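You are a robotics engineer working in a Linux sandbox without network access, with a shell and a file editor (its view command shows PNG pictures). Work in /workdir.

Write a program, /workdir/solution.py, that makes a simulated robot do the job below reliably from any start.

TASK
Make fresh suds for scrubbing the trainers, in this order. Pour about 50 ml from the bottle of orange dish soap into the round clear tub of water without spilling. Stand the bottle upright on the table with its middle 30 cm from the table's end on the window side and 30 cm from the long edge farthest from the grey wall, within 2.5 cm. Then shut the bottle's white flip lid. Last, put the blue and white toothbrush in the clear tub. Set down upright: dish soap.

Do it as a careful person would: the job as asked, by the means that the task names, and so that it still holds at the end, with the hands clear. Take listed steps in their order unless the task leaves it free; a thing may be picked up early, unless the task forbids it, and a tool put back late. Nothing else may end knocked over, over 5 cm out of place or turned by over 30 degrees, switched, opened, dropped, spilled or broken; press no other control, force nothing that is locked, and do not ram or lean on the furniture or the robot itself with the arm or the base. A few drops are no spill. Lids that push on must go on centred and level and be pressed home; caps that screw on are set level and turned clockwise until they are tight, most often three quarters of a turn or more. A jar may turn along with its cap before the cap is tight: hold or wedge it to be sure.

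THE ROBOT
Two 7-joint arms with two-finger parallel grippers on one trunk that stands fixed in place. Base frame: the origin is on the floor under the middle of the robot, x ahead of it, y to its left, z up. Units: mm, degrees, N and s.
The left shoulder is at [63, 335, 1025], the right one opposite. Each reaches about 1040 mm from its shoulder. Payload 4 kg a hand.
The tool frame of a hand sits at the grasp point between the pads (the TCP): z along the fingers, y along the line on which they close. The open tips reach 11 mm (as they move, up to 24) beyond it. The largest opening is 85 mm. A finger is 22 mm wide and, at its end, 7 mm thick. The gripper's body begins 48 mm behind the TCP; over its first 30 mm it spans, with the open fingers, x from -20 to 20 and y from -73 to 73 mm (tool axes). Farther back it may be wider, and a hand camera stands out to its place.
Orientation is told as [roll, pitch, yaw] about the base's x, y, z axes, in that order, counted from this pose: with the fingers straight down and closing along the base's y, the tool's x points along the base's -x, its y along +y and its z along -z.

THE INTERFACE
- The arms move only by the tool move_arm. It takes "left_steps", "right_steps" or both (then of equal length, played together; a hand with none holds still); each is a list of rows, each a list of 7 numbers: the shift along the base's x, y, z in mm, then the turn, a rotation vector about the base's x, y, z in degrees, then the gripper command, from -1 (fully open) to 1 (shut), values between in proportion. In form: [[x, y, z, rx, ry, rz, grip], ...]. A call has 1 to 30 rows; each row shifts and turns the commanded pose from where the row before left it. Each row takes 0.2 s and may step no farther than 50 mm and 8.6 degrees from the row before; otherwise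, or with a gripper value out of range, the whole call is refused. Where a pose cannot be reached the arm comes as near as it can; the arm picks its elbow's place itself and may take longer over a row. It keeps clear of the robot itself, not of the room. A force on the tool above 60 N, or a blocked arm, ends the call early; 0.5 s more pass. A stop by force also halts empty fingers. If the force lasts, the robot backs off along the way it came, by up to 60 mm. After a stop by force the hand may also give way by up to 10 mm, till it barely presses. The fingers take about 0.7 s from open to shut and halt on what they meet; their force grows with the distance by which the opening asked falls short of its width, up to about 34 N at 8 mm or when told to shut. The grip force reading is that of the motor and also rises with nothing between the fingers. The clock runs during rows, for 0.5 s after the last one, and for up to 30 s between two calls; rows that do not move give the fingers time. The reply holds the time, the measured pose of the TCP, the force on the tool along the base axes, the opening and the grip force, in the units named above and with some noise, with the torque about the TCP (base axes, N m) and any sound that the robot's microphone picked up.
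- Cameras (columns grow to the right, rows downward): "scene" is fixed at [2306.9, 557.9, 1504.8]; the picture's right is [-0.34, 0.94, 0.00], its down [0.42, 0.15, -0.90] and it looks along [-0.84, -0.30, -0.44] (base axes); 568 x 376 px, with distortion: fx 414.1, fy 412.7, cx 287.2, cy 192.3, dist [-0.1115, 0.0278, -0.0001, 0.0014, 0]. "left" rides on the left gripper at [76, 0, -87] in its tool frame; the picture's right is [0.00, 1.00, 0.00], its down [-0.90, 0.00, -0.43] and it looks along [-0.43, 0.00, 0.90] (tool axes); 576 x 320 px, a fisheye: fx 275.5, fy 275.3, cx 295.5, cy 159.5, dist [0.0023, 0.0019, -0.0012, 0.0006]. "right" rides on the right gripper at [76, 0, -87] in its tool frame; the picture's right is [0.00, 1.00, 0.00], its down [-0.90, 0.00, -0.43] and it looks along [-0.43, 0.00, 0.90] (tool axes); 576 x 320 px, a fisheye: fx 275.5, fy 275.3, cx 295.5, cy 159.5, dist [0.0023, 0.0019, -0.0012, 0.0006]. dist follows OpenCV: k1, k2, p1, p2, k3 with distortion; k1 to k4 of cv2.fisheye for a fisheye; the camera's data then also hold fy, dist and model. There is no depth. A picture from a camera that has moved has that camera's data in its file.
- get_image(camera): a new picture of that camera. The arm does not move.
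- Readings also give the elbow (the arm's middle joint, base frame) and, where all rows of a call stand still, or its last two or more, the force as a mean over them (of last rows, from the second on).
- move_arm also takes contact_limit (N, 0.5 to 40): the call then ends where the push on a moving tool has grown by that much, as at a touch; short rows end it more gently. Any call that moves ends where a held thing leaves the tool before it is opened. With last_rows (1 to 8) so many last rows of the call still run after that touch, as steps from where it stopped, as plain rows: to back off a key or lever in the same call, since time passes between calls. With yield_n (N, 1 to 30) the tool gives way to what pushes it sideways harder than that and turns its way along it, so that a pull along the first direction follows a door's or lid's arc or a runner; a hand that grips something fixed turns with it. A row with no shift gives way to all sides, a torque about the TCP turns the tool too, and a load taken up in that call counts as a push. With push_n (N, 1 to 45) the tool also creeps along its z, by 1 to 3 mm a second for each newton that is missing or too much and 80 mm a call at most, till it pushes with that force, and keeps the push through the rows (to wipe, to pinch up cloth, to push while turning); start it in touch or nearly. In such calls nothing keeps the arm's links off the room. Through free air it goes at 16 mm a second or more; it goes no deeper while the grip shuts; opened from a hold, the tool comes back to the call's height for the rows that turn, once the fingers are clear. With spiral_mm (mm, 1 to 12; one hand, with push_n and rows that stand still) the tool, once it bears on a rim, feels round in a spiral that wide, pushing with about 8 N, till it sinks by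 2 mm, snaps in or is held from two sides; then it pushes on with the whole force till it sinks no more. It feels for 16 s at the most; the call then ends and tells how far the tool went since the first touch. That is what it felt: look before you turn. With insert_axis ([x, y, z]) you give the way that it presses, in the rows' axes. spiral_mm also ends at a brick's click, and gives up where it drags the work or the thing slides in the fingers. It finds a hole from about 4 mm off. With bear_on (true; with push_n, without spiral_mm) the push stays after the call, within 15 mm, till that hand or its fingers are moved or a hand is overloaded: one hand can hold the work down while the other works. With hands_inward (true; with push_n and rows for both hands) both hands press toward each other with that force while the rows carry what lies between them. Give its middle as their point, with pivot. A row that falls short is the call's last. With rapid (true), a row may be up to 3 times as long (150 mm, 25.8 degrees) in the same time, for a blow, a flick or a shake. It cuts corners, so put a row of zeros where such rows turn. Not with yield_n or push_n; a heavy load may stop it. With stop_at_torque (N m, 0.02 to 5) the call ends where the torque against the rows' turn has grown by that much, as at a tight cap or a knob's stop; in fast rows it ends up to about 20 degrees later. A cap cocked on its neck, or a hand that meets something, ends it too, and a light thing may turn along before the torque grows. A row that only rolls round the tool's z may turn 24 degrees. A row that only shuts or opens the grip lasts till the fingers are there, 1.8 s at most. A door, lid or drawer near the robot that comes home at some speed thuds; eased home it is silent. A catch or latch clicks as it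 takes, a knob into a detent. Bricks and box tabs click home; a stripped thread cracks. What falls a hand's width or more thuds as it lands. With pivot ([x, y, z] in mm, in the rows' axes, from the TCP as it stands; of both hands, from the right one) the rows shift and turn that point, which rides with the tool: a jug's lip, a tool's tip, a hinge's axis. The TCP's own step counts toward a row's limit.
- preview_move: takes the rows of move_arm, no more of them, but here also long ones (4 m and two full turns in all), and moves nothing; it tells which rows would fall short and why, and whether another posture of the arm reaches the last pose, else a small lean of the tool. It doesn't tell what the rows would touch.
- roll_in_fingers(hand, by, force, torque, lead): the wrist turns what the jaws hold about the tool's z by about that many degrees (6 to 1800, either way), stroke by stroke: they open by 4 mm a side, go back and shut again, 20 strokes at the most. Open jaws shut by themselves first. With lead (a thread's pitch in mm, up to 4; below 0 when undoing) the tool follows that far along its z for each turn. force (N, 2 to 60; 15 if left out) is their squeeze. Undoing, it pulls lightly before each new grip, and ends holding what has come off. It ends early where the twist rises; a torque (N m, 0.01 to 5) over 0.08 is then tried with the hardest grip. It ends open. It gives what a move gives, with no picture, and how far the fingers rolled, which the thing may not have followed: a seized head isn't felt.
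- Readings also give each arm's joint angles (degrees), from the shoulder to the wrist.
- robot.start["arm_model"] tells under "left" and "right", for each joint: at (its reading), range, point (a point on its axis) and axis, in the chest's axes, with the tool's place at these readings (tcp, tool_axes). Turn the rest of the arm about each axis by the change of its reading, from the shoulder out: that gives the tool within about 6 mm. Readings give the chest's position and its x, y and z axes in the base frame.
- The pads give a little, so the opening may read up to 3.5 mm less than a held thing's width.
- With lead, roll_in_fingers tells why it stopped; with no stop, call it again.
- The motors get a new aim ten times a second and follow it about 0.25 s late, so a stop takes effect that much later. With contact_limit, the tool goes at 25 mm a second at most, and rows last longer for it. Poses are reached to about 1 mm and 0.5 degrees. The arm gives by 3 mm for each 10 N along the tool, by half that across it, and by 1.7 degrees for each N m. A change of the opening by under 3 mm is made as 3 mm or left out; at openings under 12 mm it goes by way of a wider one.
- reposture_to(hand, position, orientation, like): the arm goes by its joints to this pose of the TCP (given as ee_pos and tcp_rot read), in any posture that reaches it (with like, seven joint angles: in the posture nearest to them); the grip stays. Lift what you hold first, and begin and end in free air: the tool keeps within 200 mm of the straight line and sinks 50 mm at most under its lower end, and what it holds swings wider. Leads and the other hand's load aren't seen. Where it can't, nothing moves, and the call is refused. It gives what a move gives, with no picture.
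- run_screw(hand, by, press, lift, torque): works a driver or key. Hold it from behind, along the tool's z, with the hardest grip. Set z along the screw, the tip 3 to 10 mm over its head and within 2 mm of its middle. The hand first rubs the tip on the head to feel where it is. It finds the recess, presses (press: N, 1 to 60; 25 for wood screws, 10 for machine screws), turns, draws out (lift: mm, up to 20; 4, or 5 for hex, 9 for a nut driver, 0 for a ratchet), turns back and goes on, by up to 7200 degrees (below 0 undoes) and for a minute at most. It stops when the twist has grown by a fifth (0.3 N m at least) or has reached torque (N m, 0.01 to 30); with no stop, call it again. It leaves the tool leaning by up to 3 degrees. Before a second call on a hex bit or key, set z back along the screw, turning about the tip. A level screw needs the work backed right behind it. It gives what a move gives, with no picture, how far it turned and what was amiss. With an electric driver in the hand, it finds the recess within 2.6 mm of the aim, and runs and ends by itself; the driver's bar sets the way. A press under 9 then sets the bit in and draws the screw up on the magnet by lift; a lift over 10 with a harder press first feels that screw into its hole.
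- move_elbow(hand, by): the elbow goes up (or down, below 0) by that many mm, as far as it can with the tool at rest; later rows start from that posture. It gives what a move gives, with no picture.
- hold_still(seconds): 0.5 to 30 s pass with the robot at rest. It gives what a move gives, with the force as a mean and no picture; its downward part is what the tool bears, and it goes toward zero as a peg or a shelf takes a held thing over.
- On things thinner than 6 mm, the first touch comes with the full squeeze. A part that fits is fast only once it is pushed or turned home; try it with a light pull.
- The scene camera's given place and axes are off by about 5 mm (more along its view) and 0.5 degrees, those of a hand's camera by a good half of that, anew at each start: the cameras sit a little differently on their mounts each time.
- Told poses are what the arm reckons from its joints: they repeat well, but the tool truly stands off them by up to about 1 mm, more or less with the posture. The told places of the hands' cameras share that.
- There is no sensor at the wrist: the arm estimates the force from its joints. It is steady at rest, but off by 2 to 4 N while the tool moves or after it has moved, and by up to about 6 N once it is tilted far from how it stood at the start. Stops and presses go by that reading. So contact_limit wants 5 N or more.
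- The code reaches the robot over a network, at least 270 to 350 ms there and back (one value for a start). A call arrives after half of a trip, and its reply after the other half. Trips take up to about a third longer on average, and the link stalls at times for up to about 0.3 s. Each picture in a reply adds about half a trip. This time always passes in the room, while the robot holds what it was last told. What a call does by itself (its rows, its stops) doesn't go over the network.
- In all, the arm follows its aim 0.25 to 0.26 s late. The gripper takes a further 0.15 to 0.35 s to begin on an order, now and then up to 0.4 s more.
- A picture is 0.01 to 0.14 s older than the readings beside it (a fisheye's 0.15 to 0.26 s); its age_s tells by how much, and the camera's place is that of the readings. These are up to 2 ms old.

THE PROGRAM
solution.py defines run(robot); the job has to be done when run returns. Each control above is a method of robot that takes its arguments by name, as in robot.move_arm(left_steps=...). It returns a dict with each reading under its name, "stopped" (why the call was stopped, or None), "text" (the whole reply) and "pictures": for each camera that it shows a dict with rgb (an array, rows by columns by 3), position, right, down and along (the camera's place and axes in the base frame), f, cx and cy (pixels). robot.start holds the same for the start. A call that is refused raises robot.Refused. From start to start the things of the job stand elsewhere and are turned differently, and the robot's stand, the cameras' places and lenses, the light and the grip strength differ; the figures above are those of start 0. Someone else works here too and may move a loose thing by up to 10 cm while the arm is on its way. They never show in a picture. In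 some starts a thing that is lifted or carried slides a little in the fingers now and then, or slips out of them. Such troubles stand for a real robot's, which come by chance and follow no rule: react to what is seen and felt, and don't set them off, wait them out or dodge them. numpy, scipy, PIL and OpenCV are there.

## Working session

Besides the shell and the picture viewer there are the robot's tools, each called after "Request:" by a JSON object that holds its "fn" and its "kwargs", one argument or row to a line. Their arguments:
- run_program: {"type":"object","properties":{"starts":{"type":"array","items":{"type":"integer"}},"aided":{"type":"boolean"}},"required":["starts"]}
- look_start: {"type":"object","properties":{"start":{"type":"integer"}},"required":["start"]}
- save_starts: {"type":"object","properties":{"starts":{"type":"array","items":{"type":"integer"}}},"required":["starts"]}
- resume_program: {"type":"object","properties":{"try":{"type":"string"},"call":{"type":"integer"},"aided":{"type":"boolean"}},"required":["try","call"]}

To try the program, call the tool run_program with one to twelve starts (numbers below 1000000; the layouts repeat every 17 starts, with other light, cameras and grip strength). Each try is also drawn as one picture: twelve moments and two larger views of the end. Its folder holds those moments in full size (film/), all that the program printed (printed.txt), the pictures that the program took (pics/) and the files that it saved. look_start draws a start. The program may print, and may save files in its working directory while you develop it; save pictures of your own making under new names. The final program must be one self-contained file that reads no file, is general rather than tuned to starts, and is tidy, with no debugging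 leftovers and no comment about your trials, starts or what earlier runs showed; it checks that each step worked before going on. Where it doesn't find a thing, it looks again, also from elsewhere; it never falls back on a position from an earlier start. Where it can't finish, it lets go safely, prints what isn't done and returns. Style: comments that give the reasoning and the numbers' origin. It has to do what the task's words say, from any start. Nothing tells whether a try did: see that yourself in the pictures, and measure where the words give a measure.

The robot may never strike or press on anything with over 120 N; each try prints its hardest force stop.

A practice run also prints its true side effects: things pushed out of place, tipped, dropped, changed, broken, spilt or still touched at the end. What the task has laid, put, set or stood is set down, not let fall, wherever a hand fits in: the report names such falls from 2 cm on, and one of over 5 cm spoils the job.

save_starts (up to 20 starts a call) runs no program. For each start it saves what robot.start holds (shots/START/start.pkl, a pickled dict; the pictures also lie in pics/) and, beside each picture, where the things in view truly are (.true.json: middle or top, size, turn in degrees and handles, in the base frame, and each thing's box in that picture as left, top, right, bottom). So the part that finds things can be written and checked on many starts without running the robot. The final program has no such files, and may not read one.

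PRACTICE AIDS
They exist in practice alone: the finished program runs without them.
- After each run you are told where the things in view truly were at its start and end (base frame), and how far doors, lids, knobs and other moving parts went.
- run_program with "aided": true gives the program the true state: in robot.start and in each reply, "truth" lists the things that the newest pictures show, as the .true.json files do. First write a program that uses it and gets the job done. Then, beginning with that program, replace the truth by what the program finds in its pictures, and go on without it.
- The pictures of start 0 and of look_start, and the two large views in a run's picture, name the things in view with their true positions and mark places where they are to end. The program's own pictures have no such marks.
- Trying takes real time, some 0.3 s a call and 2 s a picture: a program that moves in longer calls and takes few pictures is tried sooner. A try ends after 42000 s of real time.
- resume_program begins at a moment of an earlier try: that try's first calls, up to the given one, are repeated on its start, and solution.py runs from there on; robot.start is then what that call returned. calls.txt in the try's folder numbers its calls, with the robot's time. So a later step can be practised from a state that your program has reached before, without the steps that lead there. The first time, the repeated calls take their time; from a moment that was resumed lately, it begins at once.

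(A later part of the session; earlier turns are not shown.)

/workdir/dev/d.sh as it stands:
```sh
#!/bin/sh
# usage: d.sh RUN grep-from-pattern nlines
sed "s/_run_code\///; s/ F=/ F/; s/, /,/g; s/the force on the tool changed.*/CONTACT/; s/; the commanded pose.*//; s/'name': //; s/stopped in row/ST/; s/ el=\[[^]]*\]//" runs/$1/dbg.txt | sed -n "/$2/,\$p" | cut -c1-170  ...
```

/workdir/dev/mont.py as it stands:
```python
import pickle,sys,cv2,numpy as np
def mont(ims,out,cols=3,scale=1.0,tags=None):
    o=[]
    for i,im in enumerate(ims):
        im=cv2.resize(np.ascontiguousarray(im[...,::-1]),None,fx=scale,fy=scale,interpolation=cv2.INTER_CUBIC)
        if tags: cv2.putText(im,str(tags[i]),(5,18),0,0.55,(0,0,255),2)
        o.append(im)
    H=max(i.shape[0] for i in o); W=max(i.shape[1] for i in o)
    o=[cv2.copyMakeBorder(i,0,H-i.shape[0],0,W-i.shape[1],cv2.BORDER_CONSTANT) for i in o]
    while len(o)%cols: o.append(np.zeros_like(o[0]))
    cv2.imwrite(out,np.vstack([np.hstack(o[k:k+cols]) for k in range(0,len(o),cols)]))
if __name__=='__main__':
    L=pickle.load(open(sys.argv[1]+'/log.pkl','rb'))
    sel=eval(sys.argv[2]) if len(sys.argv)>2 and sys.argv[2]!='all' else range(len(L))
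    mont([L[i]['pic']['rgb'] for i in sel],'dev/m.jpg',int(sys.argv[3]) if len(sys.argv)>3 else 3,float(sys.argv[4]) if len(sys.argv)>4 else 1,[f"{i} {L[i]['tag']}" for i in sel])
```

```bash
cd /workdir && sh dev/d.sh 012_start0 '#1 ' 200
```

```text
#1 [3] t=2.9 pour_soap/survey/camera_forward 8 right p=[423.0,-179.3,1116.4] F[0.8,0.5,0.7]  w=85.1 q=[69,16,63,83,-14,90,27]  
#2 [6] t=6.3 pour_soap/survey/camera_forward 8 left p=[350.1,136.1,1207.2] F[-0.1,0.9,-3.3]  w=85.1 q=[52,6,22,71,-2,104,3]  
#3 [9] t=8.9 pour_soap/survey/search/move 9 right p=[649.9,-249.9,1158.9] F[-3.3,1.8,-0.5]  w=85.1 q=[46,29,67,67,-33,75,14]  
#4 [10] PIC 3 right pour_soap/survey/search/look
   > find_goal [ 792.5 -194.6  720. ] fit ([488.2,-490.2,-0.8],0.82)
#5 [12] PIC 4 right pour_soap/survey/search/look
   > find_bottle Bottle(foot=([608.8,-29.4,720. ]),heading=-71.6154847316497,level=92.04542457159084) fit ([608.8,-29.4,-71.6,92.0],0.74)
#6 [15] t=13.1 pour_soap/survey/search/move 9 left p=[541.8,280.3,1116.3] F[-0.3,-0.8,-1.5]  w=85.1 q=[38,1,31,101,5,46,-10]  
#7 [17] PIC 5 left pour_soap/survey/search/look
   > find_tub [704.3 250.7 720. ] fit ([704.3,250.7],0.81)
#8 [18] PIC 6 right pour_soap/survey/search/look
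#9 [19] PIC 7 left pour_soap/survey/search/look
   > find_sprayer [(575.324249372373,101.86039133755789,42,160),(581.4019355907155,67.3921199821306,16,235.0),(575.324249372373,101.86039133755789,16,235.0),(569.24656315
#10 [27] t=22.9 pour_soap/survey/reposture reposture_to left p=[480.2,200.3,1134.9] F[-0.9,-3.3,0.3]  w=85.1 q=[-13,20,18,119,99,-93,-41]  
#11 [28] t=23.9 pour_soap/survey/reposture/move 1 left p=[479.3,199.8,1135.1] F[-1.8,-2.6,0.8]  w=85.1 q=[-12,20,18,118,100,-93,-42]  
#12 [35] t=30.8 pour_soap/survey/reposture reposture_to right p=[700.0,-200.2,1129.6] F[-0.6,0.1,-2.5]  w=85.1 q=[-30,28,-36,113,42,-35,-15]  
#13 [36] t=31.8 pour_soap/survey/reposture/move 1 right p=[700.0,-199.4,1130.5] F[-1.2,-0.2,-0.5]  w=85.1 q=[-30,28,-36,114,41,-36,-14]  
#14 [38] t=34.3 fetch_bottle/look_at_bottle/search/move 8 right p=[527.0,-170.4,1010.6] F[1.4,-1.6,1.3]  w=85.1 q=[-45,28,-43,121,105,-37,-47]  
#15 [39] PIC 8 right retry/fetch_bottle/look_at_bottle/search/look
   > find_bottle Bottle(foot=([606.9,-36.8,720. ]),heading=-70.80868579366339,level=89.14577307560296) fit ([606.9,-36.8,-70.8,89.1],0.73)
   > plan_fetch (109.19131420633661,Hold(height=150.0,askew=0)) fit ([606.9,-36.8,-70.8,89.1],0.73)
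#16 [43] t=38.0 pour_soap/retry/fetch_bottle/move 9 right p=[637.9,-124.2,895.1] F[-1.4,-1.5,-2.6]  w=85.1 q=[-16,82,-34,41,142,-96,-62]  
#17 [44] PIC 9 right pour_soap/retry/fetch_bottle/look
   > find_bottle Bottle(foot=([612.2,-41. ,720. ]),heading=-72.0870623939601,level=89.84393559318751) fit ([612.2,-41.0,-72.1,89.8],0.79)
#18 [48] t=41.5 pour_soap/retry/fetch_bottle/move 9 right p=[611.7,-39.5,870.5] F[-1.0,-2.6,-2.2]  w=85.1 q=[-12,81,-35,52,140,-84,-58]  
#19 [51] t=43.8 pour_soap/retry/fetch_bottle/grip 1 right p=[612.1,-39.9,870.8] F[-1.1,-2.4,-2.6] [-0.99,-2.48,-2.52] w=54.3 q=[-12,81,-35,52,140,-84,-58]  
#20 [54] t=45.2 pour_soap/retry/fetch_bottle/move 2 right p=[611.4,-39.5,881.4] F[-1.0,0.3,-6.5]  w=54.3 q=[-12,80,-35,52,140,-84,-58]  
#21 [57] t=46.5 pour_soap/retry/fetch_bottle/wait hold_still right p=[611.5,-39.4,881.7] F[-0.9,0.3,-6.5] [-0.98,0.3,-6.4] w=54.3 q=[-12,80,-35,52,140,-84,-58]  
#22 [61] t=48.5 pour_soap/retry/fetch_bottle/move 6 right p=[611.4,-39.3,970.6] F[-1.8,-0.4,-5.7]  w=54.3 q=[-13,72,-37,55,138,-85,-64]  
#23 [66] t=51.1 pour_soap/retry/fetch_bottle/move 9 right p=[611.5,-39.3,1153.7] F[-0.8,-0.4,-7.3]  w=54.3 q=[-36,37,-60,107,82,-28,-38]  
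#24 [71] t=53.4 pour_soap/pass_bottle/move 7 right p=[480.5,-4.5,1155.9] F[1.2,-0.2,-6.1]  w=54.3 q=[-32,40,-57,97,123,-58,-64]  
#25 [75] t=55.6 pour_soap/pass_bottle/move 3 left p=[471.7,97.3,1121.8] F[-0.6,-1.6,0.7]  w=85.1 q=[-2,25,12,113,99,-91,-42]  
#26 [79] t=58.0 pour_soap/pass_bottle/move 8 left p=[479.5,4.0,1104.5] F[-0.8,-1.3,1.8]  w=85.1 q=[8,27,6,113,89,-80,-41]  
#27 [84] t=60.1 pour_soap/pass_bottle/grip 1 left p=[480.4,4.9,1104.3] F[1.1,-1.1,3.6] [0.26,-1.27,2.83] w=54.0 q=[8,27,7,113,89,-80,-41]  
#28 [87] t=61.7 pour_soap/pass_bottle/let_go/grip 1 right p=[480.7,-3.9,1155.8] F[-1.7,-0.1,-3.0] [-2.04,-0.25,-3.54] w=85.1 q=[-32,40,-57,97,123,-58,-65]  
#29 [91] t=64.1 pour_soap/pass_bottle/let_go/move 8 right p=[489.5,-101.9,1173.8] F[-1.5,2.1,-3.5]  w=85.1 q=[-42,40,-55,93,128,-71,-68]  
#30 [95] t=66.2 pour_soap/_m/measure/move 6 right p=[491.4,-129.1,1005.7] F[-1.0,-2.3,-2.3]  w=85.1 q=[-43,74,-50,100,129,-68,-38]  
#31 [98] t=67.9 pour_soap/_m/measure/move 1 left p=[479.1,2.7,1105.5] F[-1.8,-2.0,0.3]  w=54.0 q=[8,27,6,113,89,-80,-41]  
#32 [101] t=69.7 pour_soap/_m/measure/wait hold_still right p=[491.6,-129.3,1006.2] F[-1.1,-1.9,-2.2] [-1.13,-2.03,-2.25] w=85.1 q=[-43,74,-50,100,129,-68,-38]  
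#33 [103] PIC 10 right pour_soap/_m/measure/search/look
   > read_level (1000.6500000000001,93.5) fit ([612.2,-41.0,-72.1,89.8],0.79)
LEVEL 93.5 Hold(height=104.34999999999991,askew=0.0)
   > plan_pour -30 fit ([612.2,-41.0,-72.1,89.8],0.79)
#34 [111] t=74.0 pour_soap/pour_once/move 15 left p=[778.5,387.1,1109.2] F[-0.2,-1.8,-1.6]  w=54.0 q=[-12,38,21,92,69,-67,-53]  
#35 [116] t=77.0 pour_soap/pour_once/move 11 right p=[600.6,27.3,1068.1] F[-2.5,0.7,-1.8]  w=85.1 q=[-22,41,-55,103,96,-18,-49]  
#36 [120] t=78.8 pour_soap/pour_once/move 5 left p=[778.4,386.7,955.8] F[0.4,-1.7,-2.3]  w=54.0 q=[-13,54,19,96,58,-75,-35]  
#37 [121] PIC 11 right pour_soap/pour_once/search/look
   > find_tub [694.9 246.4 720. ] fit ([694.9,246.4],0.62)
   > plan_pulse (92.576,5.214337651232762,7) fit ([694.9,246.4],0.62)
PULSE (92.576,5.214337651232762,7)
#38 [126] t=81.4 pour_soap/pour_once/move 6 left p=[777.6,386.9,1109.3] F[0.4,-2.6,-2.9]  w=54.0 q=[-11,38,22,92,69,-67,-54]  
#39 [132] t=84.4 pour_soap/_m/measure/move 11 right p=[490.6,-128.9,1005.7] F[-0.8,-1.7,-1.6]  w=85.1 q=[-42,74,-50,100,129,-69,-37]  
#40 [139] t=88.2 pour_soap/_m/measure/move 15 left p=[479.9,3.9,1109.4] F[-1.9,-2.1,-3.1]  w=54.0 q=[9,27,8,113,89,-81,-42]  
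#41 [142] t=90.0 pour_soap/_m/measure/wait hold_still right p=[490.6,-129.0,1005.8] F[-1.5,-2.0,-2.0] [-1.52,-1.84,-2.07] w=85.1 q=[-42,73,-50,100,129,-69,-38]  
#42 [144] PIC 12 right pour_soap/_m/measure/search/look
   > read_level (1005.05,93.25) fit ([694.9,246.4],0.62)
LEVEL 93.25 Hold(height=104.29999999999995,askew=0.0)
#43 [146] t=91.5 stand_bottle/take_bottle_back/pass_bottle/move 1 left p=[480.2,4.1,1109.7] F[-1.5,-2.9,-3.1]  w=54.0 q=[9,27,8,112,89,-81,-42]  
#44 [150] t=93.7 stand_bottle/take_bottle_back/pass_bottle/move 7 right p=[488.5,-98.0,1174.3] F[-1.0,-2.1,-3.0]  w=85.1 q=[-42,39,-55,94,127,-71,-68]  
#45 [154] t=96.1 stand_bottle/take_bottle_back/pass_bottle/move 8 right p=[480.5,-3.6,1157.0] F[-0.6,-2.6,-1.9]  w=85.1 q=[-32,40,-57,97,122,-58,-65]  
#46 [158] t=98.0 stand_bottle/take_bottle_back/pass_bottle/grip 1 right p=[480.1,-3.8,1157.4] F[-2.1,-3.0,-2.0] [-1.29,-2.95,-1.87] w=54.0 q=[-32,40,-57,97,122,-58,-65]  
#47 [161] t=99.6 take_bottle_back/pass_bottle/let_go/grip 1 left p=[479.7,4.0,1109.1] F[-2.5,-1.6,1.2] [-1.8,-1.07,0.26] w=85.1 q=[9,27,8,113,89,-81,-42]  
#48 [165] t=102.1 take_bottle_back/pass_bottle/let_go/move 8 left p=[471.2,102.4,1126.5] F[-2.2,-1.1,1.1]  w=85.1 q=[-3,25,12,112,100,-92,-43]  
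#49 [169] t=104.3 stand_bottle/take_bottle_back/move 3 left p=[480.1,199.6,1134.9] F[-3.0,-2.7,2.3]  w=85.1 q=[-11,20,19,118,100,-94,-41]  
#50 [181] t=109.9 stand_bottle/set_down/move 20 right p=[788.9,-197.7,918.0] F[-1.4,-0.8,-2.0]  w=54.0 q=[-37,73,-52,89,81,-27,-10]  
#51 [191] t=114.9 stand_bottle/set_down/touch_down/feel 24 right p=[790.1,-197.7,867.3] F[0.4,0.9,-0.6]  w=54.0 q=[-36,79,-49,87,80,-29,-6] ST 21 (right hand): CONTACT
#52 [194] t=116.4 stand_bottle/set_down/touch_down/feel 7 right p=[790.4,-197.5,867.2] F[-0.4,-0.2,-0.3]  w=54.0 q=[-36,78,-49,87,80,-29,-6] ST 4 (right hand): CONTACT
#53 [198] t=118.7 stand_bottle/set_down/let_go/grip 1 right p=[789.3,-197.8,866.3] F[-0.1,0.6,0.0] [-0.29,0.19,-0.7] w=85.1 q=[-36,78,-49,88,80,-29,-6]  
#54 [200] t=121.1 stand_bottle/set_down/let_go/move 8 right p=[719.4,-267.9,883.4] F[0.7,1.0,-3.0]  w=85.1 q=[-48,74,-48,99,86,-34,-7]  
#55 [204] t=124.7 stand_bottle/look_at_bottle/search/move 9 right p=[629.8,-193.7,1011.1] F[-0.3,-0.3,-0.8]  w=85.1 q=[22,20,-3,124,-46,-30,30]  
#56 [206] PIC 13 right stand_bottle/look_at_bottle/search/look
   > find_bottle Bottle(foot=([ 788. ,-192.3, 720. ]),heading=41.71511548812639,level=89.1748398427468) fit ([788.0,-192.3,41.7,89.2],0.73)
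#57 [208] t=126.6 stand_bottle/look_at_bottle/search/move 1 right p=[626.5,-184.1,1010.1] F[-0.1,-0.6,-0.1]  w=85.1 q=[30,21,2,122,-56,-32,35]  
#58 [209] PIC 14 right press_lid/stand_bottle/look_at_bottle/search/look
   > find_bottle Bottle(foot=([ 788.9,-192.4, 720. ]),heading=41.19062967336606,level=88.76053735168004) fit ([788.9,-192.4,41.2,88.8],0.73)
   > find_lid (41.19062967336606,88.75540053170837) fit ([784.9,-190.5,0.0],0.17)
#59 [213] t=129.7 shut_lid/retry/press_lid/grip 1 right p=[626.2,-183.3,1010.1] F[0.2,-0.2,-1.0] [0.37,-0.52,-0.94] w=0.0 q=[30,21,3,122,-57,-32,35]  
#60 [218] t=133.2 shut_lid/retry/press_lid/move 11 right p=[734.7,-241.3,1015.3] F[-1.8,-1.1,-2.2]  w=0.0 q=[-52,66,-76,98,49,4,19]  
#61 [224] t=137.2 shut_lid/retry/press_lid/move 16 right p=[781.7,-197.5,1011.2] F[-1.8,-1.4,-0.8]  w=0.0 q=[-42,66,-72,90,48,4,18]  
#62 [231] t=141.0 shut_lid/retry/press_lid/feel 15 right p=[782.2,-196.8,995.1] F[-0.7,-0.7,8.1]  w=0.0 q=[-42,68,-71,91,48,1,19]  ['heard: click']
#63 [235] t=143.4 shut_lid/retry/press_lid/move 8 right p=[781.8,-200.0,1035.0] F[0.1,0.8,-2.5]  w=0.0 q=[-42,65,-75,88,46,8,18]  
#64 [236] t=144.4 shut_lid/retry/press_lid/move 1 right p=[782.1,-198.0,1041.0] F[-1.3,0.5,-2.7]  w=0.0 q=[-42,65,-75,89,46,8,18]  
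#65 [238] t=145.8 shut_lid/retry/press_lid/move 3 right p=[718.5,-256.0,1071.9] F[-1.4,0.9,-1.9]  w=0.0 q=[-56,63,-83,98,45,11,20]  
#66 [239] t=147.6 shut_lid/retry/press_lid/grip 1 right p=[719.0,-255.6,1072.3] F[-1.6,0.8,-1.9] [-1.66,0.84,-1.85] w=85.1 q=[-56,63,-84,98,45,12,20]  
#67 [243] t=150.8 stand_bottle/look_at_bottle/search/move 9 right p=[626.8,-182.1,1010.9] F[-0.4,0.1,-0.7]  w=85.1 q=[38,21,12,122,-55,-30,30]  
#68 [244] PIC 15 right shut_lid/stand_bottle/look_at_bottle/search/look
   > find_bottle Bottle(foot=([ 788.6,-192.3, 720. ]),heading=40.96827612221733,level=89.1804565805681) fit ([788.6,-192.3,41.0,89.2],0.73)
   > find_lid (220.96827612221733,2.5079485294359785) fit ([785.9,-193.4,2.5],0.63)
#69 [253] t=159.8 put_brush/reposture reposture_to left p=[542.3,279.8,1115.6] F[0.5,-0.9,-2.6]  w=85.1 q=[14,2,5,101,6,45,-12]  
#70 [254] t=160.9 put_brush/reposture/move 1 left p=[542.4,279.7,1115.6] F[-0.1,0.0,-2.2]  w=85.1 q=[14,2,5,100,6,46,-12]  
#71 [255] PIC 16 left put_brush/retry/move_brush/search/look
   > find_tub [703.9 251.  720. ] fit ([703.9,251.0],0.82)
#72 [257] PIC 17 left put_brush/retry/move_brush/search/look
   > find_brush Brush(tip=([631.1,141.8,727. ]),heading=-52.45055200238666) fit ([553.8,242.7,127.9],0.45)
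   > plan_brush (([552. ,244.7,747.3]),([672.4,305.6,808.2]),([ 0.1,-0.2,-1. ]),([-0.1, 0.2,-1. ]),{95: 0.0,110: 0.0,125: 0.0,140: 0.0,155: 0.0}) fit ([553.8,242.7,127.9]
#73 [264] t=168.6 put_brush/retry/move_brush/move 26 left p=[539.5,260.4,835.5] F[-2.0,1.0,-1.9]  w=36.4 q=[11,34,13,105,-28,37,-106]  
#74 [265] PIC 18 left put_brush/retry/move_brush/look
   > find_brush Brush(tip=([626.7,141.1,727. ]),heading=-52.10614590292928) fit ([552.5,240.5,126.2],0.52)
#75 [269] t=172.0 put_brush/retry/move_brush/move 6 left p=[545.8,245.1,762.2] F[-1.7,-0.6,-1.3]  w=36.4 q=[10,43,8,106,-33,27,-103]  
#76 [271] t=173.3 put_brush/retry/move_brush/move 2 left p=[548.4,241.6,747.3] F[0.2,-0.2,-1.9]  w=36.4 q=[10,45,7,106,-34,25,-102]  
#77 [273] t=174.9 put_brush/retry/move_brush/grip 1 left p=[548.5,241.6,747.4] F[0.4,-0.2,-1.7] [0.37,-0.25,-1.79] w=13.2 q=[10,45,7,106,-34,25,-102]  
#78 [275] t=176.1 put_brush/retry/move_brush/move 2 left p=[547.4,242.0,759.2] F[-0.2,0.3,-1.7]  w=13.2 q=[10,43,8,106,-34,26,-102]  
#79 [282] t=179.7 put_brush/retry/move_brush/move 14 left p=[673.4,305.7,883.1] F[0.9,2.4,-3.0]  w=13.2 q=[17,58,27,46,-10,86,-119]  
#80 [287] t=182.5 put_brush/retry/move_brush/move 10 left p=[672.8,305.3,807.7] F[-1.2,1.3,-3.4]  w=13.2 q=[18,62,26,52,-11,77,-120]  
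#81 [290] t=184.0 put_brush/retry/move_brush/grip 1 left p=[672.9,305.4,808.2] F[-1.1,1.2,-3.3] [-1.28,1.28,-3.46] w=26.0 q=[18,62,26,52,-11,77,-120]  
#82 [293] t=186.2 put_brush/retry/move_brush/move 7 left p=[680.9,290.2,877.2] F[-0.8,1.4,-2.1]  w=26.0 q=[18,60,27,44,-10,87,-121]  
#83 [298] t=190.6 put_brush/retry/move_brush/move 18 left p=[541.8,281.3,1114.7] F[1.3,-0.1,-0.8]  w=26.0 q=[17,2,9,101,6,46,-11]  
#84 [299] t=192.4 put_brush/retry/move_brush/grip 1 left p=[541.8,280.8,1115.1] F[1.6,-0.1,-0.8] [1.67,-0.36,-0.94] w=85.1 q=[18,2,9,101,6,46,-11]  
#85 [300] PIC 19 left put_brush/retry/move_brush/search/look
   > find_brush Brush(tip=([732.5,211.3,728. ]),heading=-57.948090202375546) fit ([680.8,294.0,116.1],0.39)
#86 [302] PIC 20 right put_brush/stand_bottle/look_at_bottle/search/look
   > find_bottle Bottle(foot=([ 788.5,-192.5, 720. ]),heading=40.85975792054157,level=89.18414169953486) fit ([788.5,-192.5,40.9,89.2],0.73)
```

View /workdir/runs/012_start0/film.png

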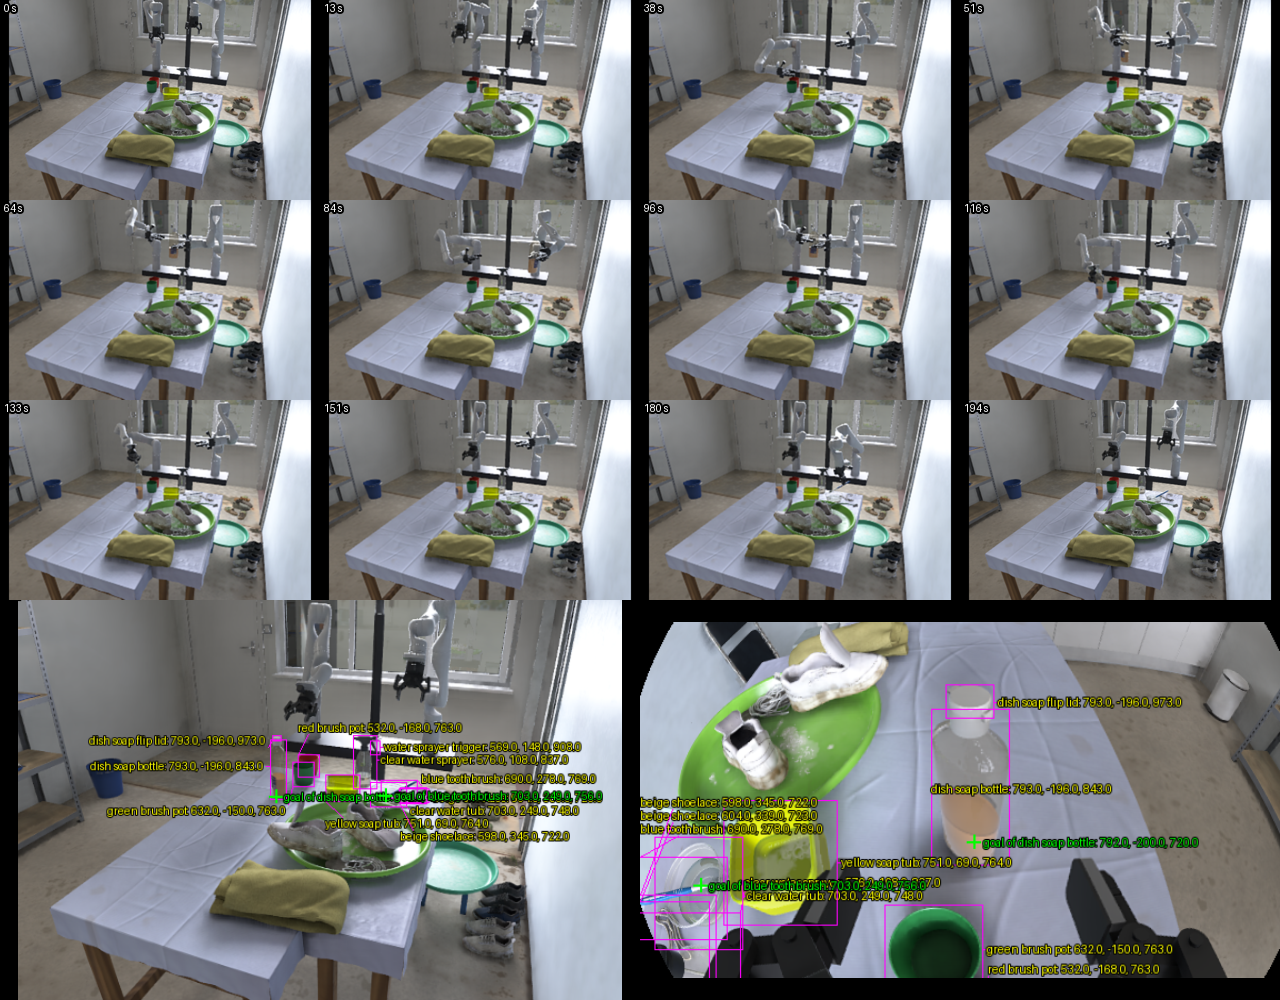

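```bash
cd /workdir && sh dev/d.sh 012_start9 'put_brush' 200 | cut -c1-190; python3 dev/mont.py runs/012_start9 "range(len(L)-9,len(L))" 3 0.8
```

```text
#87 [342] t=206.7 put_brush/reposture reposture_to left p=[541.8,280.1,1116.6] F[-0.8,-1.0,1.2]  w=85.2 q=[31,1,23,101,6,46,-12]  
#88 [343] t=207.7 put_brush/reposture/move 1 left p=[542.0,280.3,1115.5] F[-1.0,-1.3,1.6]  w=85.2 q=[31,2,23,101,5,46,-11]  
#89 [344] PIC 19 left put_brush/retry/move_brush/search/look
   > find_tub [701.6 349.  720. ] fit ([701.6,349.0],0.79)
#90 [346] PIC 20 left put_brush/retry/move_brush/search/look
   > find_brush Brush(tip=([490.5,426.5,727. ]),heading=127.30080542313122) fit ([567.1,325.3,306.8],0.41)
   > plan_brush (([548. ,350.9,745.5]),([667.6,340.1,788.8]),([-0., 0.,-1.]),([-0.1,-0.6,-0.8]),{95: 0.0,110: 0.0,125: 0.0,140: 0.0,155: 0.0}) fit ([567.1,325.3,306.8],0.
#91 [355] t=217.0 put_brush/retry/move_brush/move 26 left p=[547.7,350.1,835.5] F[1.3,0.3,1.3]  w=36.0 q=[17,40,30,96,-24,50,-104]  
#92 [356] PIC 21 left put_brush/retry/move_brush/look
   > find_brush Brush(tip=([606.9,277.7,727. ]),heading=-49.57644140649) fit ([531.7,377.8,122.4],0.21)
#93 [358] t=218.8 put_brush/retry/move_brush/grip 1 left p=[547.5,350.2,835.6] F[1.1,0.2,0.9] [1.06,0.24,0.91] w=36.0 q=[17,40,30,96,-24,50,-104]  
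#94 [360] t=221.4 put_brush/retry/move_brush/move 9 left p=[547.7,350.0,980.2] F[0.1,0.0,-1.4]  w=36.0 q=[20,29,35,84,-17,71,-110]  
#95 [364] t=226.0 put_brush/retry/move_brush/move 19 left p=[542.8,280.2,1115.8] F[0.1,-0.3,-0.1]  w=36.0 q=[25,2,17,101,6,46,-11]  
#96 [366] t=227.8 put_brush/retry/move_brush/grip 1 left p=[543.0,280.5,1115.8] F[0.1,-0.3,-0.1] [0.12,-0.28,-0.06] w=85.2 q=[25,2,17,101,6,46,-11]  
#97 [367] PIC 22 left put_brush/retry/move_brush/search/look
   > find_tub [701.4 349.1 720. ] fit ([701.4,349.1],0.79)
#98 [368] PIC 23 left put_brush/retry/move_brush/search/look
   > find_brush Brush(tip=([489.9,426.1,727. ]),heading=127.51332842503354) fit ([567.4,325.4,307.1],0.42)
   > plan_brush (([547.7,350.8,745.5]),([667.5,340.2,788.8]),([-0., 0.,-1.]),([-0.1,-0.6,-0.8]),{95: 0.0,110: 0.0,125: 0.0,140: 0.0,155: 0.0}) fit ([567.4,325.4,307.1],0.
#99 [377] t=236.8 put_brush/retry/move_brush/move 26 left p=[548.1,351.3,835.9] F[-1.4,-0.7,-0.1]  w=36.0 q=[16,40,30,96,-24,50,-104]  
#100 [378] PIC 24 left put_brush/retry/move_brush/look
   > find_brush Brush(tip=([486.9,427.7,727. ]),heading=128.02114774244535) fit ([560.0,329.9,304.4],0.47)
#101 [381] t=239.6 put_brush/retry/move_brush/move 6 left p=[547.0,350.1,760.1] F[-0.6,0.4,1.2]  w=36.0 q=[14,47,26,99,-29,41,-101]  
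#102 [382] t=240.8 put_brush/retry/move_brush/move 2 left p=[547.6,350.1,745.4] F[-1.1,-0.8,2.1]  w=36.0 q=[13,49,24,99,-30,39,-100]  
#103 [384] t=242.4 put_brush/retry/move_brush/grip 1 left p=[547.8,350.6,746.2] F[-0.8,0.5,1.2] [-0.74,0.52,1.26] w=11.2 q=[13,48,24,99,-30,39,-99]  
#104 [386] t=243.6 put_brush/retry/move_brush/move 2 left p=[547.5,350.2,757.1] F[1.7,0.1,-1.1]  w=11.2 q=[14,48,25,98,-29,41,-101]  
#105 [395] t=249.5 put_brush/retry/move_brush/move 25 left p=[665.5,340.5,862.5] F[0.8,0.3,-1.4]  w=11.2 q=[-21,63,-9,49,-28,86,-16]  
#106 [397] t=250.5 put_brush/retry/move_brush/move 1 left p=[667.7,340.7,863.8] F[2.4,-0.4,-0.1]  w=11.2 q=[-21,63,-9,49,-28,86,-15]  
#107 [402] t=253.3 put_brush/retry/move_brush/move 10 left p=[668.0,339.3,789.1] F[2.1,-0.6,1.1]  w=11.2 q=[-21,68,-9,51,-27,80,-11]  
#108 [404] t=254.7 put_brush/retry/move_brush/grip 1 left p=[667.8,339.4,789.2] F[2.0,-0.4,0.7] [1.78,-0.46,0.76] w=26.0 q=[-21,69,-9,50,-27,80,-11]  
#109 [408] t=256.9 put_brush/retry/move_brush/move 7 left p=[673.3,384.5,843.2] F[1.9,-0.9,0.3]  w=26.0 q=[-24,68,-8,41,-27,91,-13]  
#110 [414] t=260.1 put_brush/retry/move_brush/move 12 left p=[542.4,278.9,1116.6] F[-2.0,1.7,0.0]  w=26.0 q=[0,2,-9,100,7,46,-12]  
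#111 [415] t=262.0 put_brush/retry/move_brush/grip 1 left p=[542.6,279.2,1116.5] F[-1.8,1.7,0.0] [-1.79,1.74,0.01] w=84.8 q=[0,2,-9,100,7,46,-12]  
#112 [417] PIC 25 left put_brush/retry/move_brush/search/look
   > find_brush Brush(tip=([743.1,372.5,728. ]),heading=30.920080855044695) fit ([635.3,308.6,210.2],0.38)
#113 [418] t=263.7 stand_bottle/look_at_bottle/search/move 1 right p=[630.1,-94.2,1010.9] F[-0.4,1.6,1.5]  w=84.8 q=[68,30,42,115,-65,-17,30]  
#114 [419] PIC 26 right put_brush/stand_bottle/look_at_bottle/search/look
   > find_bottle Bottle(foot=([792.6,-97.2,720. ]),heading=43.97401446065813,level=104.03731958435985) fit ([792.6,-97.2,44.0,104.0],0.77)
```

View /workdir/dev/m.jpg

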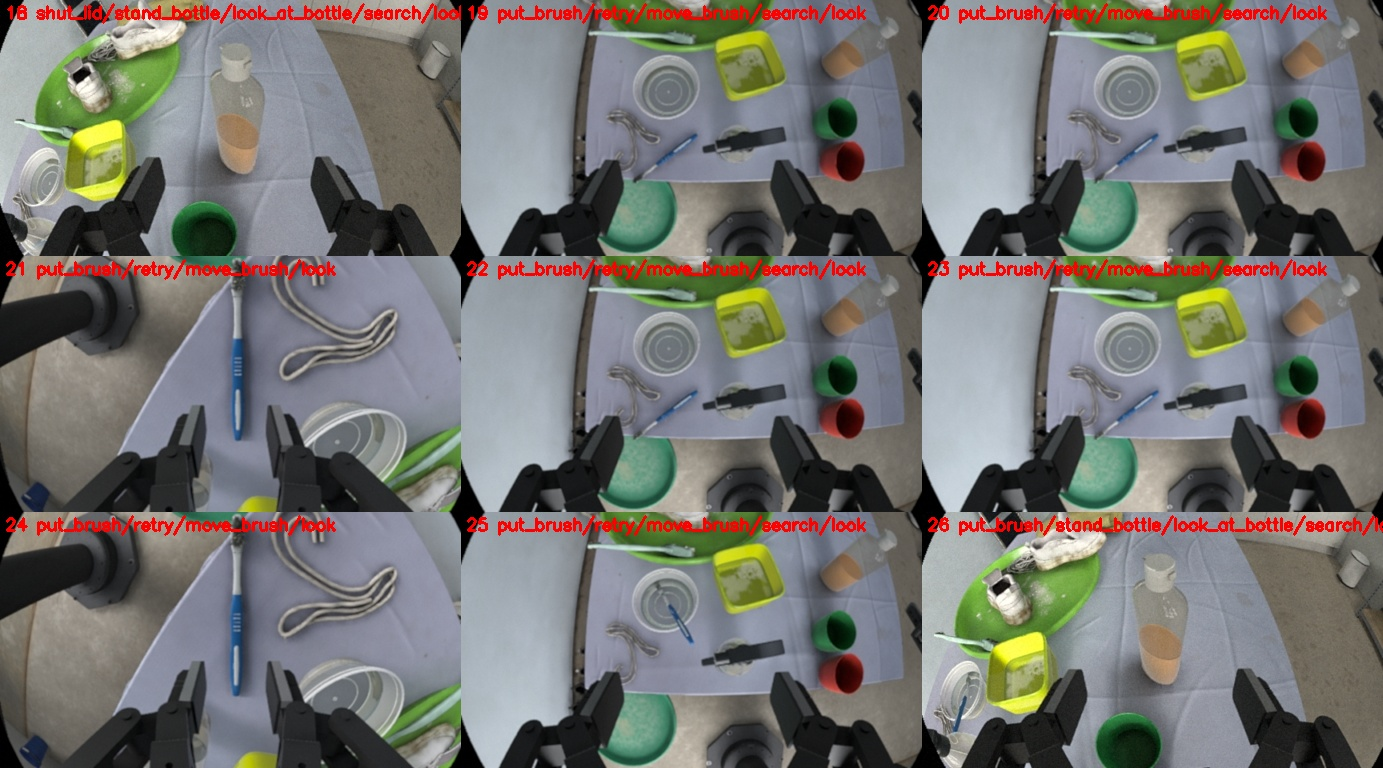

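```bash
cd /workdir && sh dev/d.sh 012_start9 '#14 ' 100 | cut -c1-175 | sed 's/ q=.*\]//' 
```

```text
#14 [40] t=34.7 fetch_bottle/look_at_bottle/search/move 9 right p=[518.9,-68.1,1010.3] F[-1.0,0.2,-0.9]  w=85.2  
#15 [41] PIC 8 right retry/fetch_bottle/look_at_bottle/search/look
   > find_bottle Bottle(foot=([600.8, 75.3,720. ]),heading=-70.11146788822316,level=103.6625768009992) fit ([600.8,75.3,-70.1,103.7],0.76)
   > plan_fetch (109.88853211177684,Hold(height=150.0,askew=0)) fit ([600.8,75.3,-70.1,103.7],0.76)
#16 [45] t=38.7 pour_soap/retry/fetch_bottle/move 10 right p=[632.5,-12.5,895.9] F[1.1,0.6,-2.0]  w=85.2  
#17 [46] PIC 9 right pour_soap/retry/fetch_bottle/look
   > find_bottle Bottle(foot=([601.8, 69.7,720. ]),heading=-70.32009484865753,level=111.8682462382646) fit ([601.8,69.7,-70.3,111.9],0.81)
#18 [49] t=42.2 pour_soap/retry/fetch_bottle/move 9 right p=[600.8,71.8,869.5] F[-0.3,0.6,-0.6]  w=85.2  
#19 [52] t=44.3 pour_soap/retry/fetch_bottle/grip 1 right p=[601.4,71.8,870.2] F[-0.7,0.7,-0.8] [-0.63,0.6,-0.64] w=54.0  
#20 [57] t=46.4 pour_soap/retry/fetch_bottle/move 2 right p=[601.5,71.3,882.7] F[-0.9,0.7,1.6]  w=54.0  
#21 [59] t=47.7 pour_soap/retry/fetch_bottle/wait hold_still right p=[601.4,71.3,882.7] F[-0.9,0.7,1.5] [-0.89,0.71,1.54] w=54.0  
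#22 [63] t=49.7 pour_soap/retry/fetch_bottle/move 6 right p=[600.7,70.9,968.2] F[-0.4,0.0,-4.8]  w=54.0  
#23 [69] t=52.6 pour_soap/retry/fetch_bottle/move 9 right p=[602.2,71.1,1155.9] F[0.2,2.4,-4.6]  w=54.0  
#24 [74] t=55.2 pour_soap/pass_bottle/move 7 right p=[480.5,-3.4,1154.7] F[0.1,1.4,-4.1]  w=54.0  
#25 [78] t=57.4 pour_soap/pass_bottle/move 3 left p=[471.5,98.6,1121.5] F[2.6,-1.6,2.2]  w=85.2  
#26 [83] t=60.0 pour_soap/pass_bottle/move 9 left p=[479.6,3.9,1104.1] F[3.2,0.6,0.0]  w=85.2  
#27 [88] t=62.1 pour_soap/pass_bottle/grip 1 left p=[478.8,4.4,1104.3] F[0.0,2.0,1.6] [1.39,0.84,0.74] w=54.0  
#28 [92] t=63.7 pour_soap/pass_bottle/let_go/grip 1 right p=[480.1,-3.3,1154.7] F[-0.7,0.5,-0.8] [0.01,0.41,-1.97] w=85.2  
#29 [97] t=66.3 pour_soap/pass_bottle/let_go/move 8 right p=[488.6,-102.0,1172.2] F[0.0,0.7,-1.2]  w=85.2  
#30 [101] t=68.5 pour_soap/_m/measure/move 6 right p=[491.2,-128.9,1020.4] F[-0.7,1.3,-0.2]  w=85.2  
#31 [105] t=70.3 pour_soap/_m/measure/move 1 left p=[480.1,3.9,1105.2] F[2.5,-1.1,1.7]  w=54.0  
#32 [109] t=72.1 pour_soap/_m/measure/wait hold_still right p=[491.3,-129.1,1020.7] F[-0.8,1.2,-0.3] [-0.79,1.23,-0.23] w=85.2  
#33 [110] PIC 10 right pour_soap/_m/measure/search/look
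   > read_level (994.0,107.75) fit ([601.8,69.7,-70.3,111.9],0.81)
LEVEL 107.75 Hold(height=111.0,askew=0.0)
   > plan_pour -30 fit ([601.8,69.7,-70.3,111.9],0.81)
#34 [119] t=76.7 pour_soap/pour_once/move 16 left p=[771.2,479.1,1117.4] F[-2.0,-0.9,-2.4]  w=54.0  
#35 [127] t=80.4 pour_soap/pour_once/move 13 right p=[597.2,125.7,1067.1] F[0.2,1.0,-1.0]  w=85.2  
#36 [131] t=82.2 pour_soap/pour_once/move 5 left p=[771.7,480.6,954.9] F[-1.0,-1.9,-1.8]  w=54.0  
#37 [133] PIC 11 right pour_soap/pour_once/search/look
   > find_tub [703.9 349.  720. ] fit ([703.9,349.0],0.56)
   > plan_pulse (91.094,5.214337651232762,7) fit ([703.9,349.0],0.56)
PULSE (91.094,5.214337651232762,7)
#38 [138] t=85.0 pour_soap/pour_once/move 6 left p=[771.8,478.9,1114.7] F[-0.6,-0.3,-3.4]  w=54.0  
#39 [145] t=88.5 pour_soap/_m/measure/move 13 right p=[490.7,-129.2,1020.5] F[-1.2,1.4,0.0]  w=85.2  
#40 [153] t=92.5 pour_soap/_m/measure/move 16 left p=[480.4,2.9,1116.1] F[1.1,-1.1,-1.7]  w=54.0  
#41 [156] t=94.3 pour_soap/_m/measure/wait hold_still right p=[490.9,-129.5,1020.9] F[-1.0,1.5,-0.3] [-1.02,1.44,-0.3] w=85.2  
#42 [158] PIC 12 right pour_soap/_m/measure/search/look
   > read_level (994.3499999999999,107.0) fit ([703.9,349.0],0.56)
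LEVEL 107.0 Hold(height=121.65000000000009,askew=0.0)
#43 [160] t=96.0 stand_bottle/take_bottle_back/pass_bottle/move 1 left p=[479.4,4.3,1126.7] F[2.7,-1.7,-1.6]  w=54.0  
#44 [164] t=98.4 stand_bottle/take_bottle_back/pass_bottle/move 7 right p=[488.2,-97.0,1191.2] F[-0.6,0.2,-0.8]  w=85.2  
#45 [168] t=100.9 stand_bottle/take_bottle_back/pass_bottle/move 8 right p=[481.0,-3.5,1174.0] F[-0.5,0.7,-2.3]  w=85.2  
#46 [173] t=103.0 stand_bottle/take_bottle_back/pass_bottle/grip 1 right p=[480.9,-4.1,1174.3] F[-0.8,1.2,-1.6] [-0.66,1.01,-1.78] w=54.0  
#47 [176] t=104.6 take_bottle_back/pass_bottle/let_go/grip 1 left p=[479.6,4.3,1126.6] F[3.1,-1.0,2.1] [2.9,-1.01,1.07] w=85.2  
#48 [181] t=107.2 take_bottle_back/pass_bottle/let_go/move 8 left p=[470.3,102.7,1144.1] F[2.2,-0.8,1.4]  w=85.2  
#49 [185] t=109.4 stand_bottle/take_bottle_back/move 3 left p=[480.7,199.5,1134.8] F[0.6,-1.7,2.7]  w=85.2  
#50 [197] t=114.8 stand_bottle/set_down/move 19 right p=[787.1,-100.7,936.0] F[-0.3,1.8,-0.1]  w=54.0  
#51 [207] t=119.4 stand_bottle/set_down/touch_down/feel 24 right p=[787.6,-100.9,894.5] F[-0.3,2.1,0.1]  w=54.0 ST 18 (right hand): CONTACT
#52 [210] t=120.9 stand_bottle/set_down/touch_down/feel 10 right p=[787.4,-100.9,894.5] F[0.1,2.0,0.0]  w=54.0 ST 4 (right hand): CONTACT
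#53 [215] t=123.3 stand_bottle/set_down/let_go/grip 1 right p=[787.1,-101.3,894.2] F[-1.2,0.5,2.1] [-0.36,1.2,0.39] w=85.2  
#54 [218] t=125.8 stand_bottle/set_down/let_go/move 8 right p=[717.1,-170.6,910.1] F[-0.8,2.4,-0.6]  w=85.2  
#55 [222] t=129.0 stand_bottle/look_at_bottle/search/move 9 right p=[627.8,-97.6,1011.4] F[-2.4,1.4,1.1]  w=85.2  
#56 [223] PIC 13 right stand_bottle/look_at_bottle/search/look
   > find_bottle Bottle(foot=([ 777.9,-110.3, 720. ]),heading=43.106526658999194,level=104.53154156804179) fit ([777.9,-110.3,43.1,104.5],0.77)
#57 [226] t=131.0 fetch_bottle/look_at_bottle/search/move 1 right p=[615.5,-105.2,1011.0] F[-1.7,1.8,1.0]  w=85.2  
#58 [227] PIC 14 right retry/fetch_bottle/look_at_bottle/search/look
   > find_bottle Bottle(foot=([ 778. ,-110.5, 720. ]),heading=43.468748126108665,level=104.1248507253553) fit ([778.0,-110.5,43.5,104.1],0.77)
   > plan_fetch (43.468748126108665,Hold(height=150.0,askew=0)) fit ([778.0,-110.5,43.5,104.1],0.77)
#59 [231] t=135.2 stand_bottle/retry/fetch_bottle/move 9 right p=[710.3,-173.7,895.4] F[-1.5,1.8,-0.4]  w=85.2  
#60 [233] PIC 15 right stand_bottle/retry/fetch_bottle/look
   > find_bottle Bottle(foot=([ 776.1,-108.9, 720. ]),heading=42.65719485351929,level=105.55176579710918) fit ([776.1,-108.9,42.7,105.6],0.74)
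#61 [237] t=138.7 stand_bottle/retry/fetch_bottle/move 9 right p=[773.3,-111.0,869.5] F[-0.3,2.0,0.3]  w=85.2  
#62 [240] t=140.9 stand_bottle/retry/fetch_bottle/grip 1 right p=[773.7,-111.9,870.2] F[0.0,1.7,3.0] [-0.14,1.87,1.52] w=54.0  
#63 [244] t=142.8 stand_bottle/retry/fetch_bottle/move 2 right p=[772.8,-110.9,881.5] F[0.3,0.9,-4.3]  w=54.0  
#64 [247] t=144.2 stand_bottle/retry/fetch_bottle/wait hold_still right p=[772.9,-110.9,881.7] F[0.3,0.9,-4.3] [0.28,0.87,-4.27] w=54.0  
#65 [251] t=146.2 stand_bottle/retry/fetch_bottle/move 6 right p=[773.8,-112.5,970.6] F[-1.2,1.5,-3.7]  w=54.0  
#66 [257] t=149.1 stand_bottle/retry/fetch_bottle/move 7 right p=[773.2,-110.7,1153.7] F[-2.4,1.5,-4.5]  w=54.0  
#67 [265] t=152.5 stand_bottle/set_down/move 9 right p=[787.4,-101.1,915.7] F[-1.4,1.0,-4.2]  w=54.0  
#68 [274] t=156.8 stand_bottle/set_down/touch_down/feel 24 right p=[787.3,-100.6,874.5] F[-0.7,1.4,-3.1]  w=54.0 ST 18 (right hand): CONTACT
#69 [277] t=158.3 stand_bottle/set_down/touch_down/feel 10 right p=[787.6,-100.4,874.4] F[-0.7,1.5,-2.6]  w=54.0 ST 3 (right hand): CONTACT
#70 [281] t=160.5 stand_bottle/set_down/let_go/grip 1 right p=[787.4,-100.5,873.4] F[-0.7,2.0,-0.3] [-0.63,1.82,-0.81] w=85.2  
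#71 [283] t=162.7 stand_bottle/set_down/let_go/move 7 right p=[717.8,-170.0,891.8] F[-2.2,2.5,-0.7]  w=85.2  
#72 [286] t=165.9 stand_bottle/look_at_bottle/search/move 9 right p=[627.3,-97.6,1010.5] F[-1.2,1.7,1.1]  w=85.2  
#73 [287] PIC 16 right stand_bottle/look_at_bottle/search/look
   > find_bottle Bottle(foot=([792.1,-97.3,720. ]),heading=44.07434599183612,level=103.92859234541264) fit ([792.1,-97.3,44.1,103.9],0.77)
#74 [289] t=167.9 stand_bottle/look_at_bottle/search/move 1 right p=[629.6,-93.3,1010.7] F[-1.5,1.4,1.8]  w=85.2  
#75 [291] PIC 17 right press_lid/stand_bottle/look_at_bottle/search/look
   > find_bottle Bottle(foot=([792.1,-97.9,720. ]),heading=44.7583754631081,level=104.51012316677384) fit ([792.1,-97.9,44.8,104.5],0.76)
   > find_lid (44.7583754631081,68.66939843198926) fit ([788.1,-99.0,150.0],0.23)
#76 [293] t=170.8 shut_lid/retry/press_lid/grip 1 right p=[629.6,-94.1,1010.8] F[-1.5,1.4,1.5] [-1.48,1.39,1.47] w=0.0  
#77 [298] t=174.4 shut_lid/retry/press_lid/move 11 right p=[749.7,-140.6,1025.7] F[-1.4,1.4,0.2]  w=0.0  
#78 [303] t=177.9 shut_lid/retry/press_lid/move 13 right p=[784.3,-104.8,1010.8] F[-0.7,1.3,0.2]  w=0.0  
#79 [310] t=181.7 shut_lid/retry/press_lid/feel 15 right p=[785.1,-104.2,996.4] F[-1.3,1.7,10.6]  w=0.0  
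#80 [317] t=185.5 shut_lid/retry/press_lid/feel 15 right p=[786.6,-102.9,993.4] F[-3.5,0.6,30.6]  w=0.0
#81 [322] t=188.2 shut_lid/retry/press_lid/move 9 right p=[783.9,-106.0,1013.9] F[-0.3,1.6,-0.1]  w=0.0  
#82 [324] t=190.2 shut_lid/retry/press_lid/move 6 right p=[785.7,-104.7,1041.3] F[-1.0,1.0,-0.6]  w=0.0  
#83 [326] t=191.6 shut_lid/retry/press_lid/move 3 right p=[724.8,-163.7,1072.7] F[-1.4,1.0,-0.2]  w=0.0  
#84 [328] t=193.6 shut_lid/retry/press_lid/grip 1 right p=[725.3,-163.7,1072.6] F[-1.2,1.0,-0.3] [-1.23,1.0,-0.27] w=84.8  
#85 [331] t=196.8 stand_bottle/look_at_bottle/search/move 9 right p=[629.5,-97.9,1011.2] F[-0.5,2.8,1.3]  w=84.8  
#86 [332] PIC 18 right shut_lid/stand_bottle/look_at_bottle/search/look
   > find_bottle Bottle(foot=([792.5,-97.2,720. ]),heading=43.87428725609883,level=103.89694361249772) fit ([792.5,-97.2,43.9,103.9],0.78)
   > find_lid (43.87428725609883,5.505725489714491) fit ([792.6,-97.9,0.0],0.44)
#87 [342] t=206.7 put_brush/reposture reposture_to left p=[541.8,280.1,1116.6] F[-0.8,-1.0,1.2]  w=85.2  
#88 [343] t=207.7 put_brush/reposture/move 1 left p=[542.0,280.3,1115.5] F[-1.0,-1.3,1.6]  w=85.2  
#89 [344] PIC 19 left put_brush/retry/move_brush/search/look
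   > find_tub [701.6 349.  720. ] fit ([701.6,349.0],0.79)
#90 [346] PIC 20 left put_brush/retry/move_brush/search/look
   > find_brush Brush(tip=([490.5,426.5,727. ]),heading=127.30080542313122) fit ([567.1,325.3,306.8],0.41)
   > plan_brush (([548. ,350.9,745.5]),([667.6,340.1,788.8]),([-0., 0.,-1.]),([-0.1,-0.6,-0.8]),{95: 0.0,110: 0.0,125: 0.0,140: 0.0,155: 0.0}) fit ([567.1,325.3,306.8],0.
```

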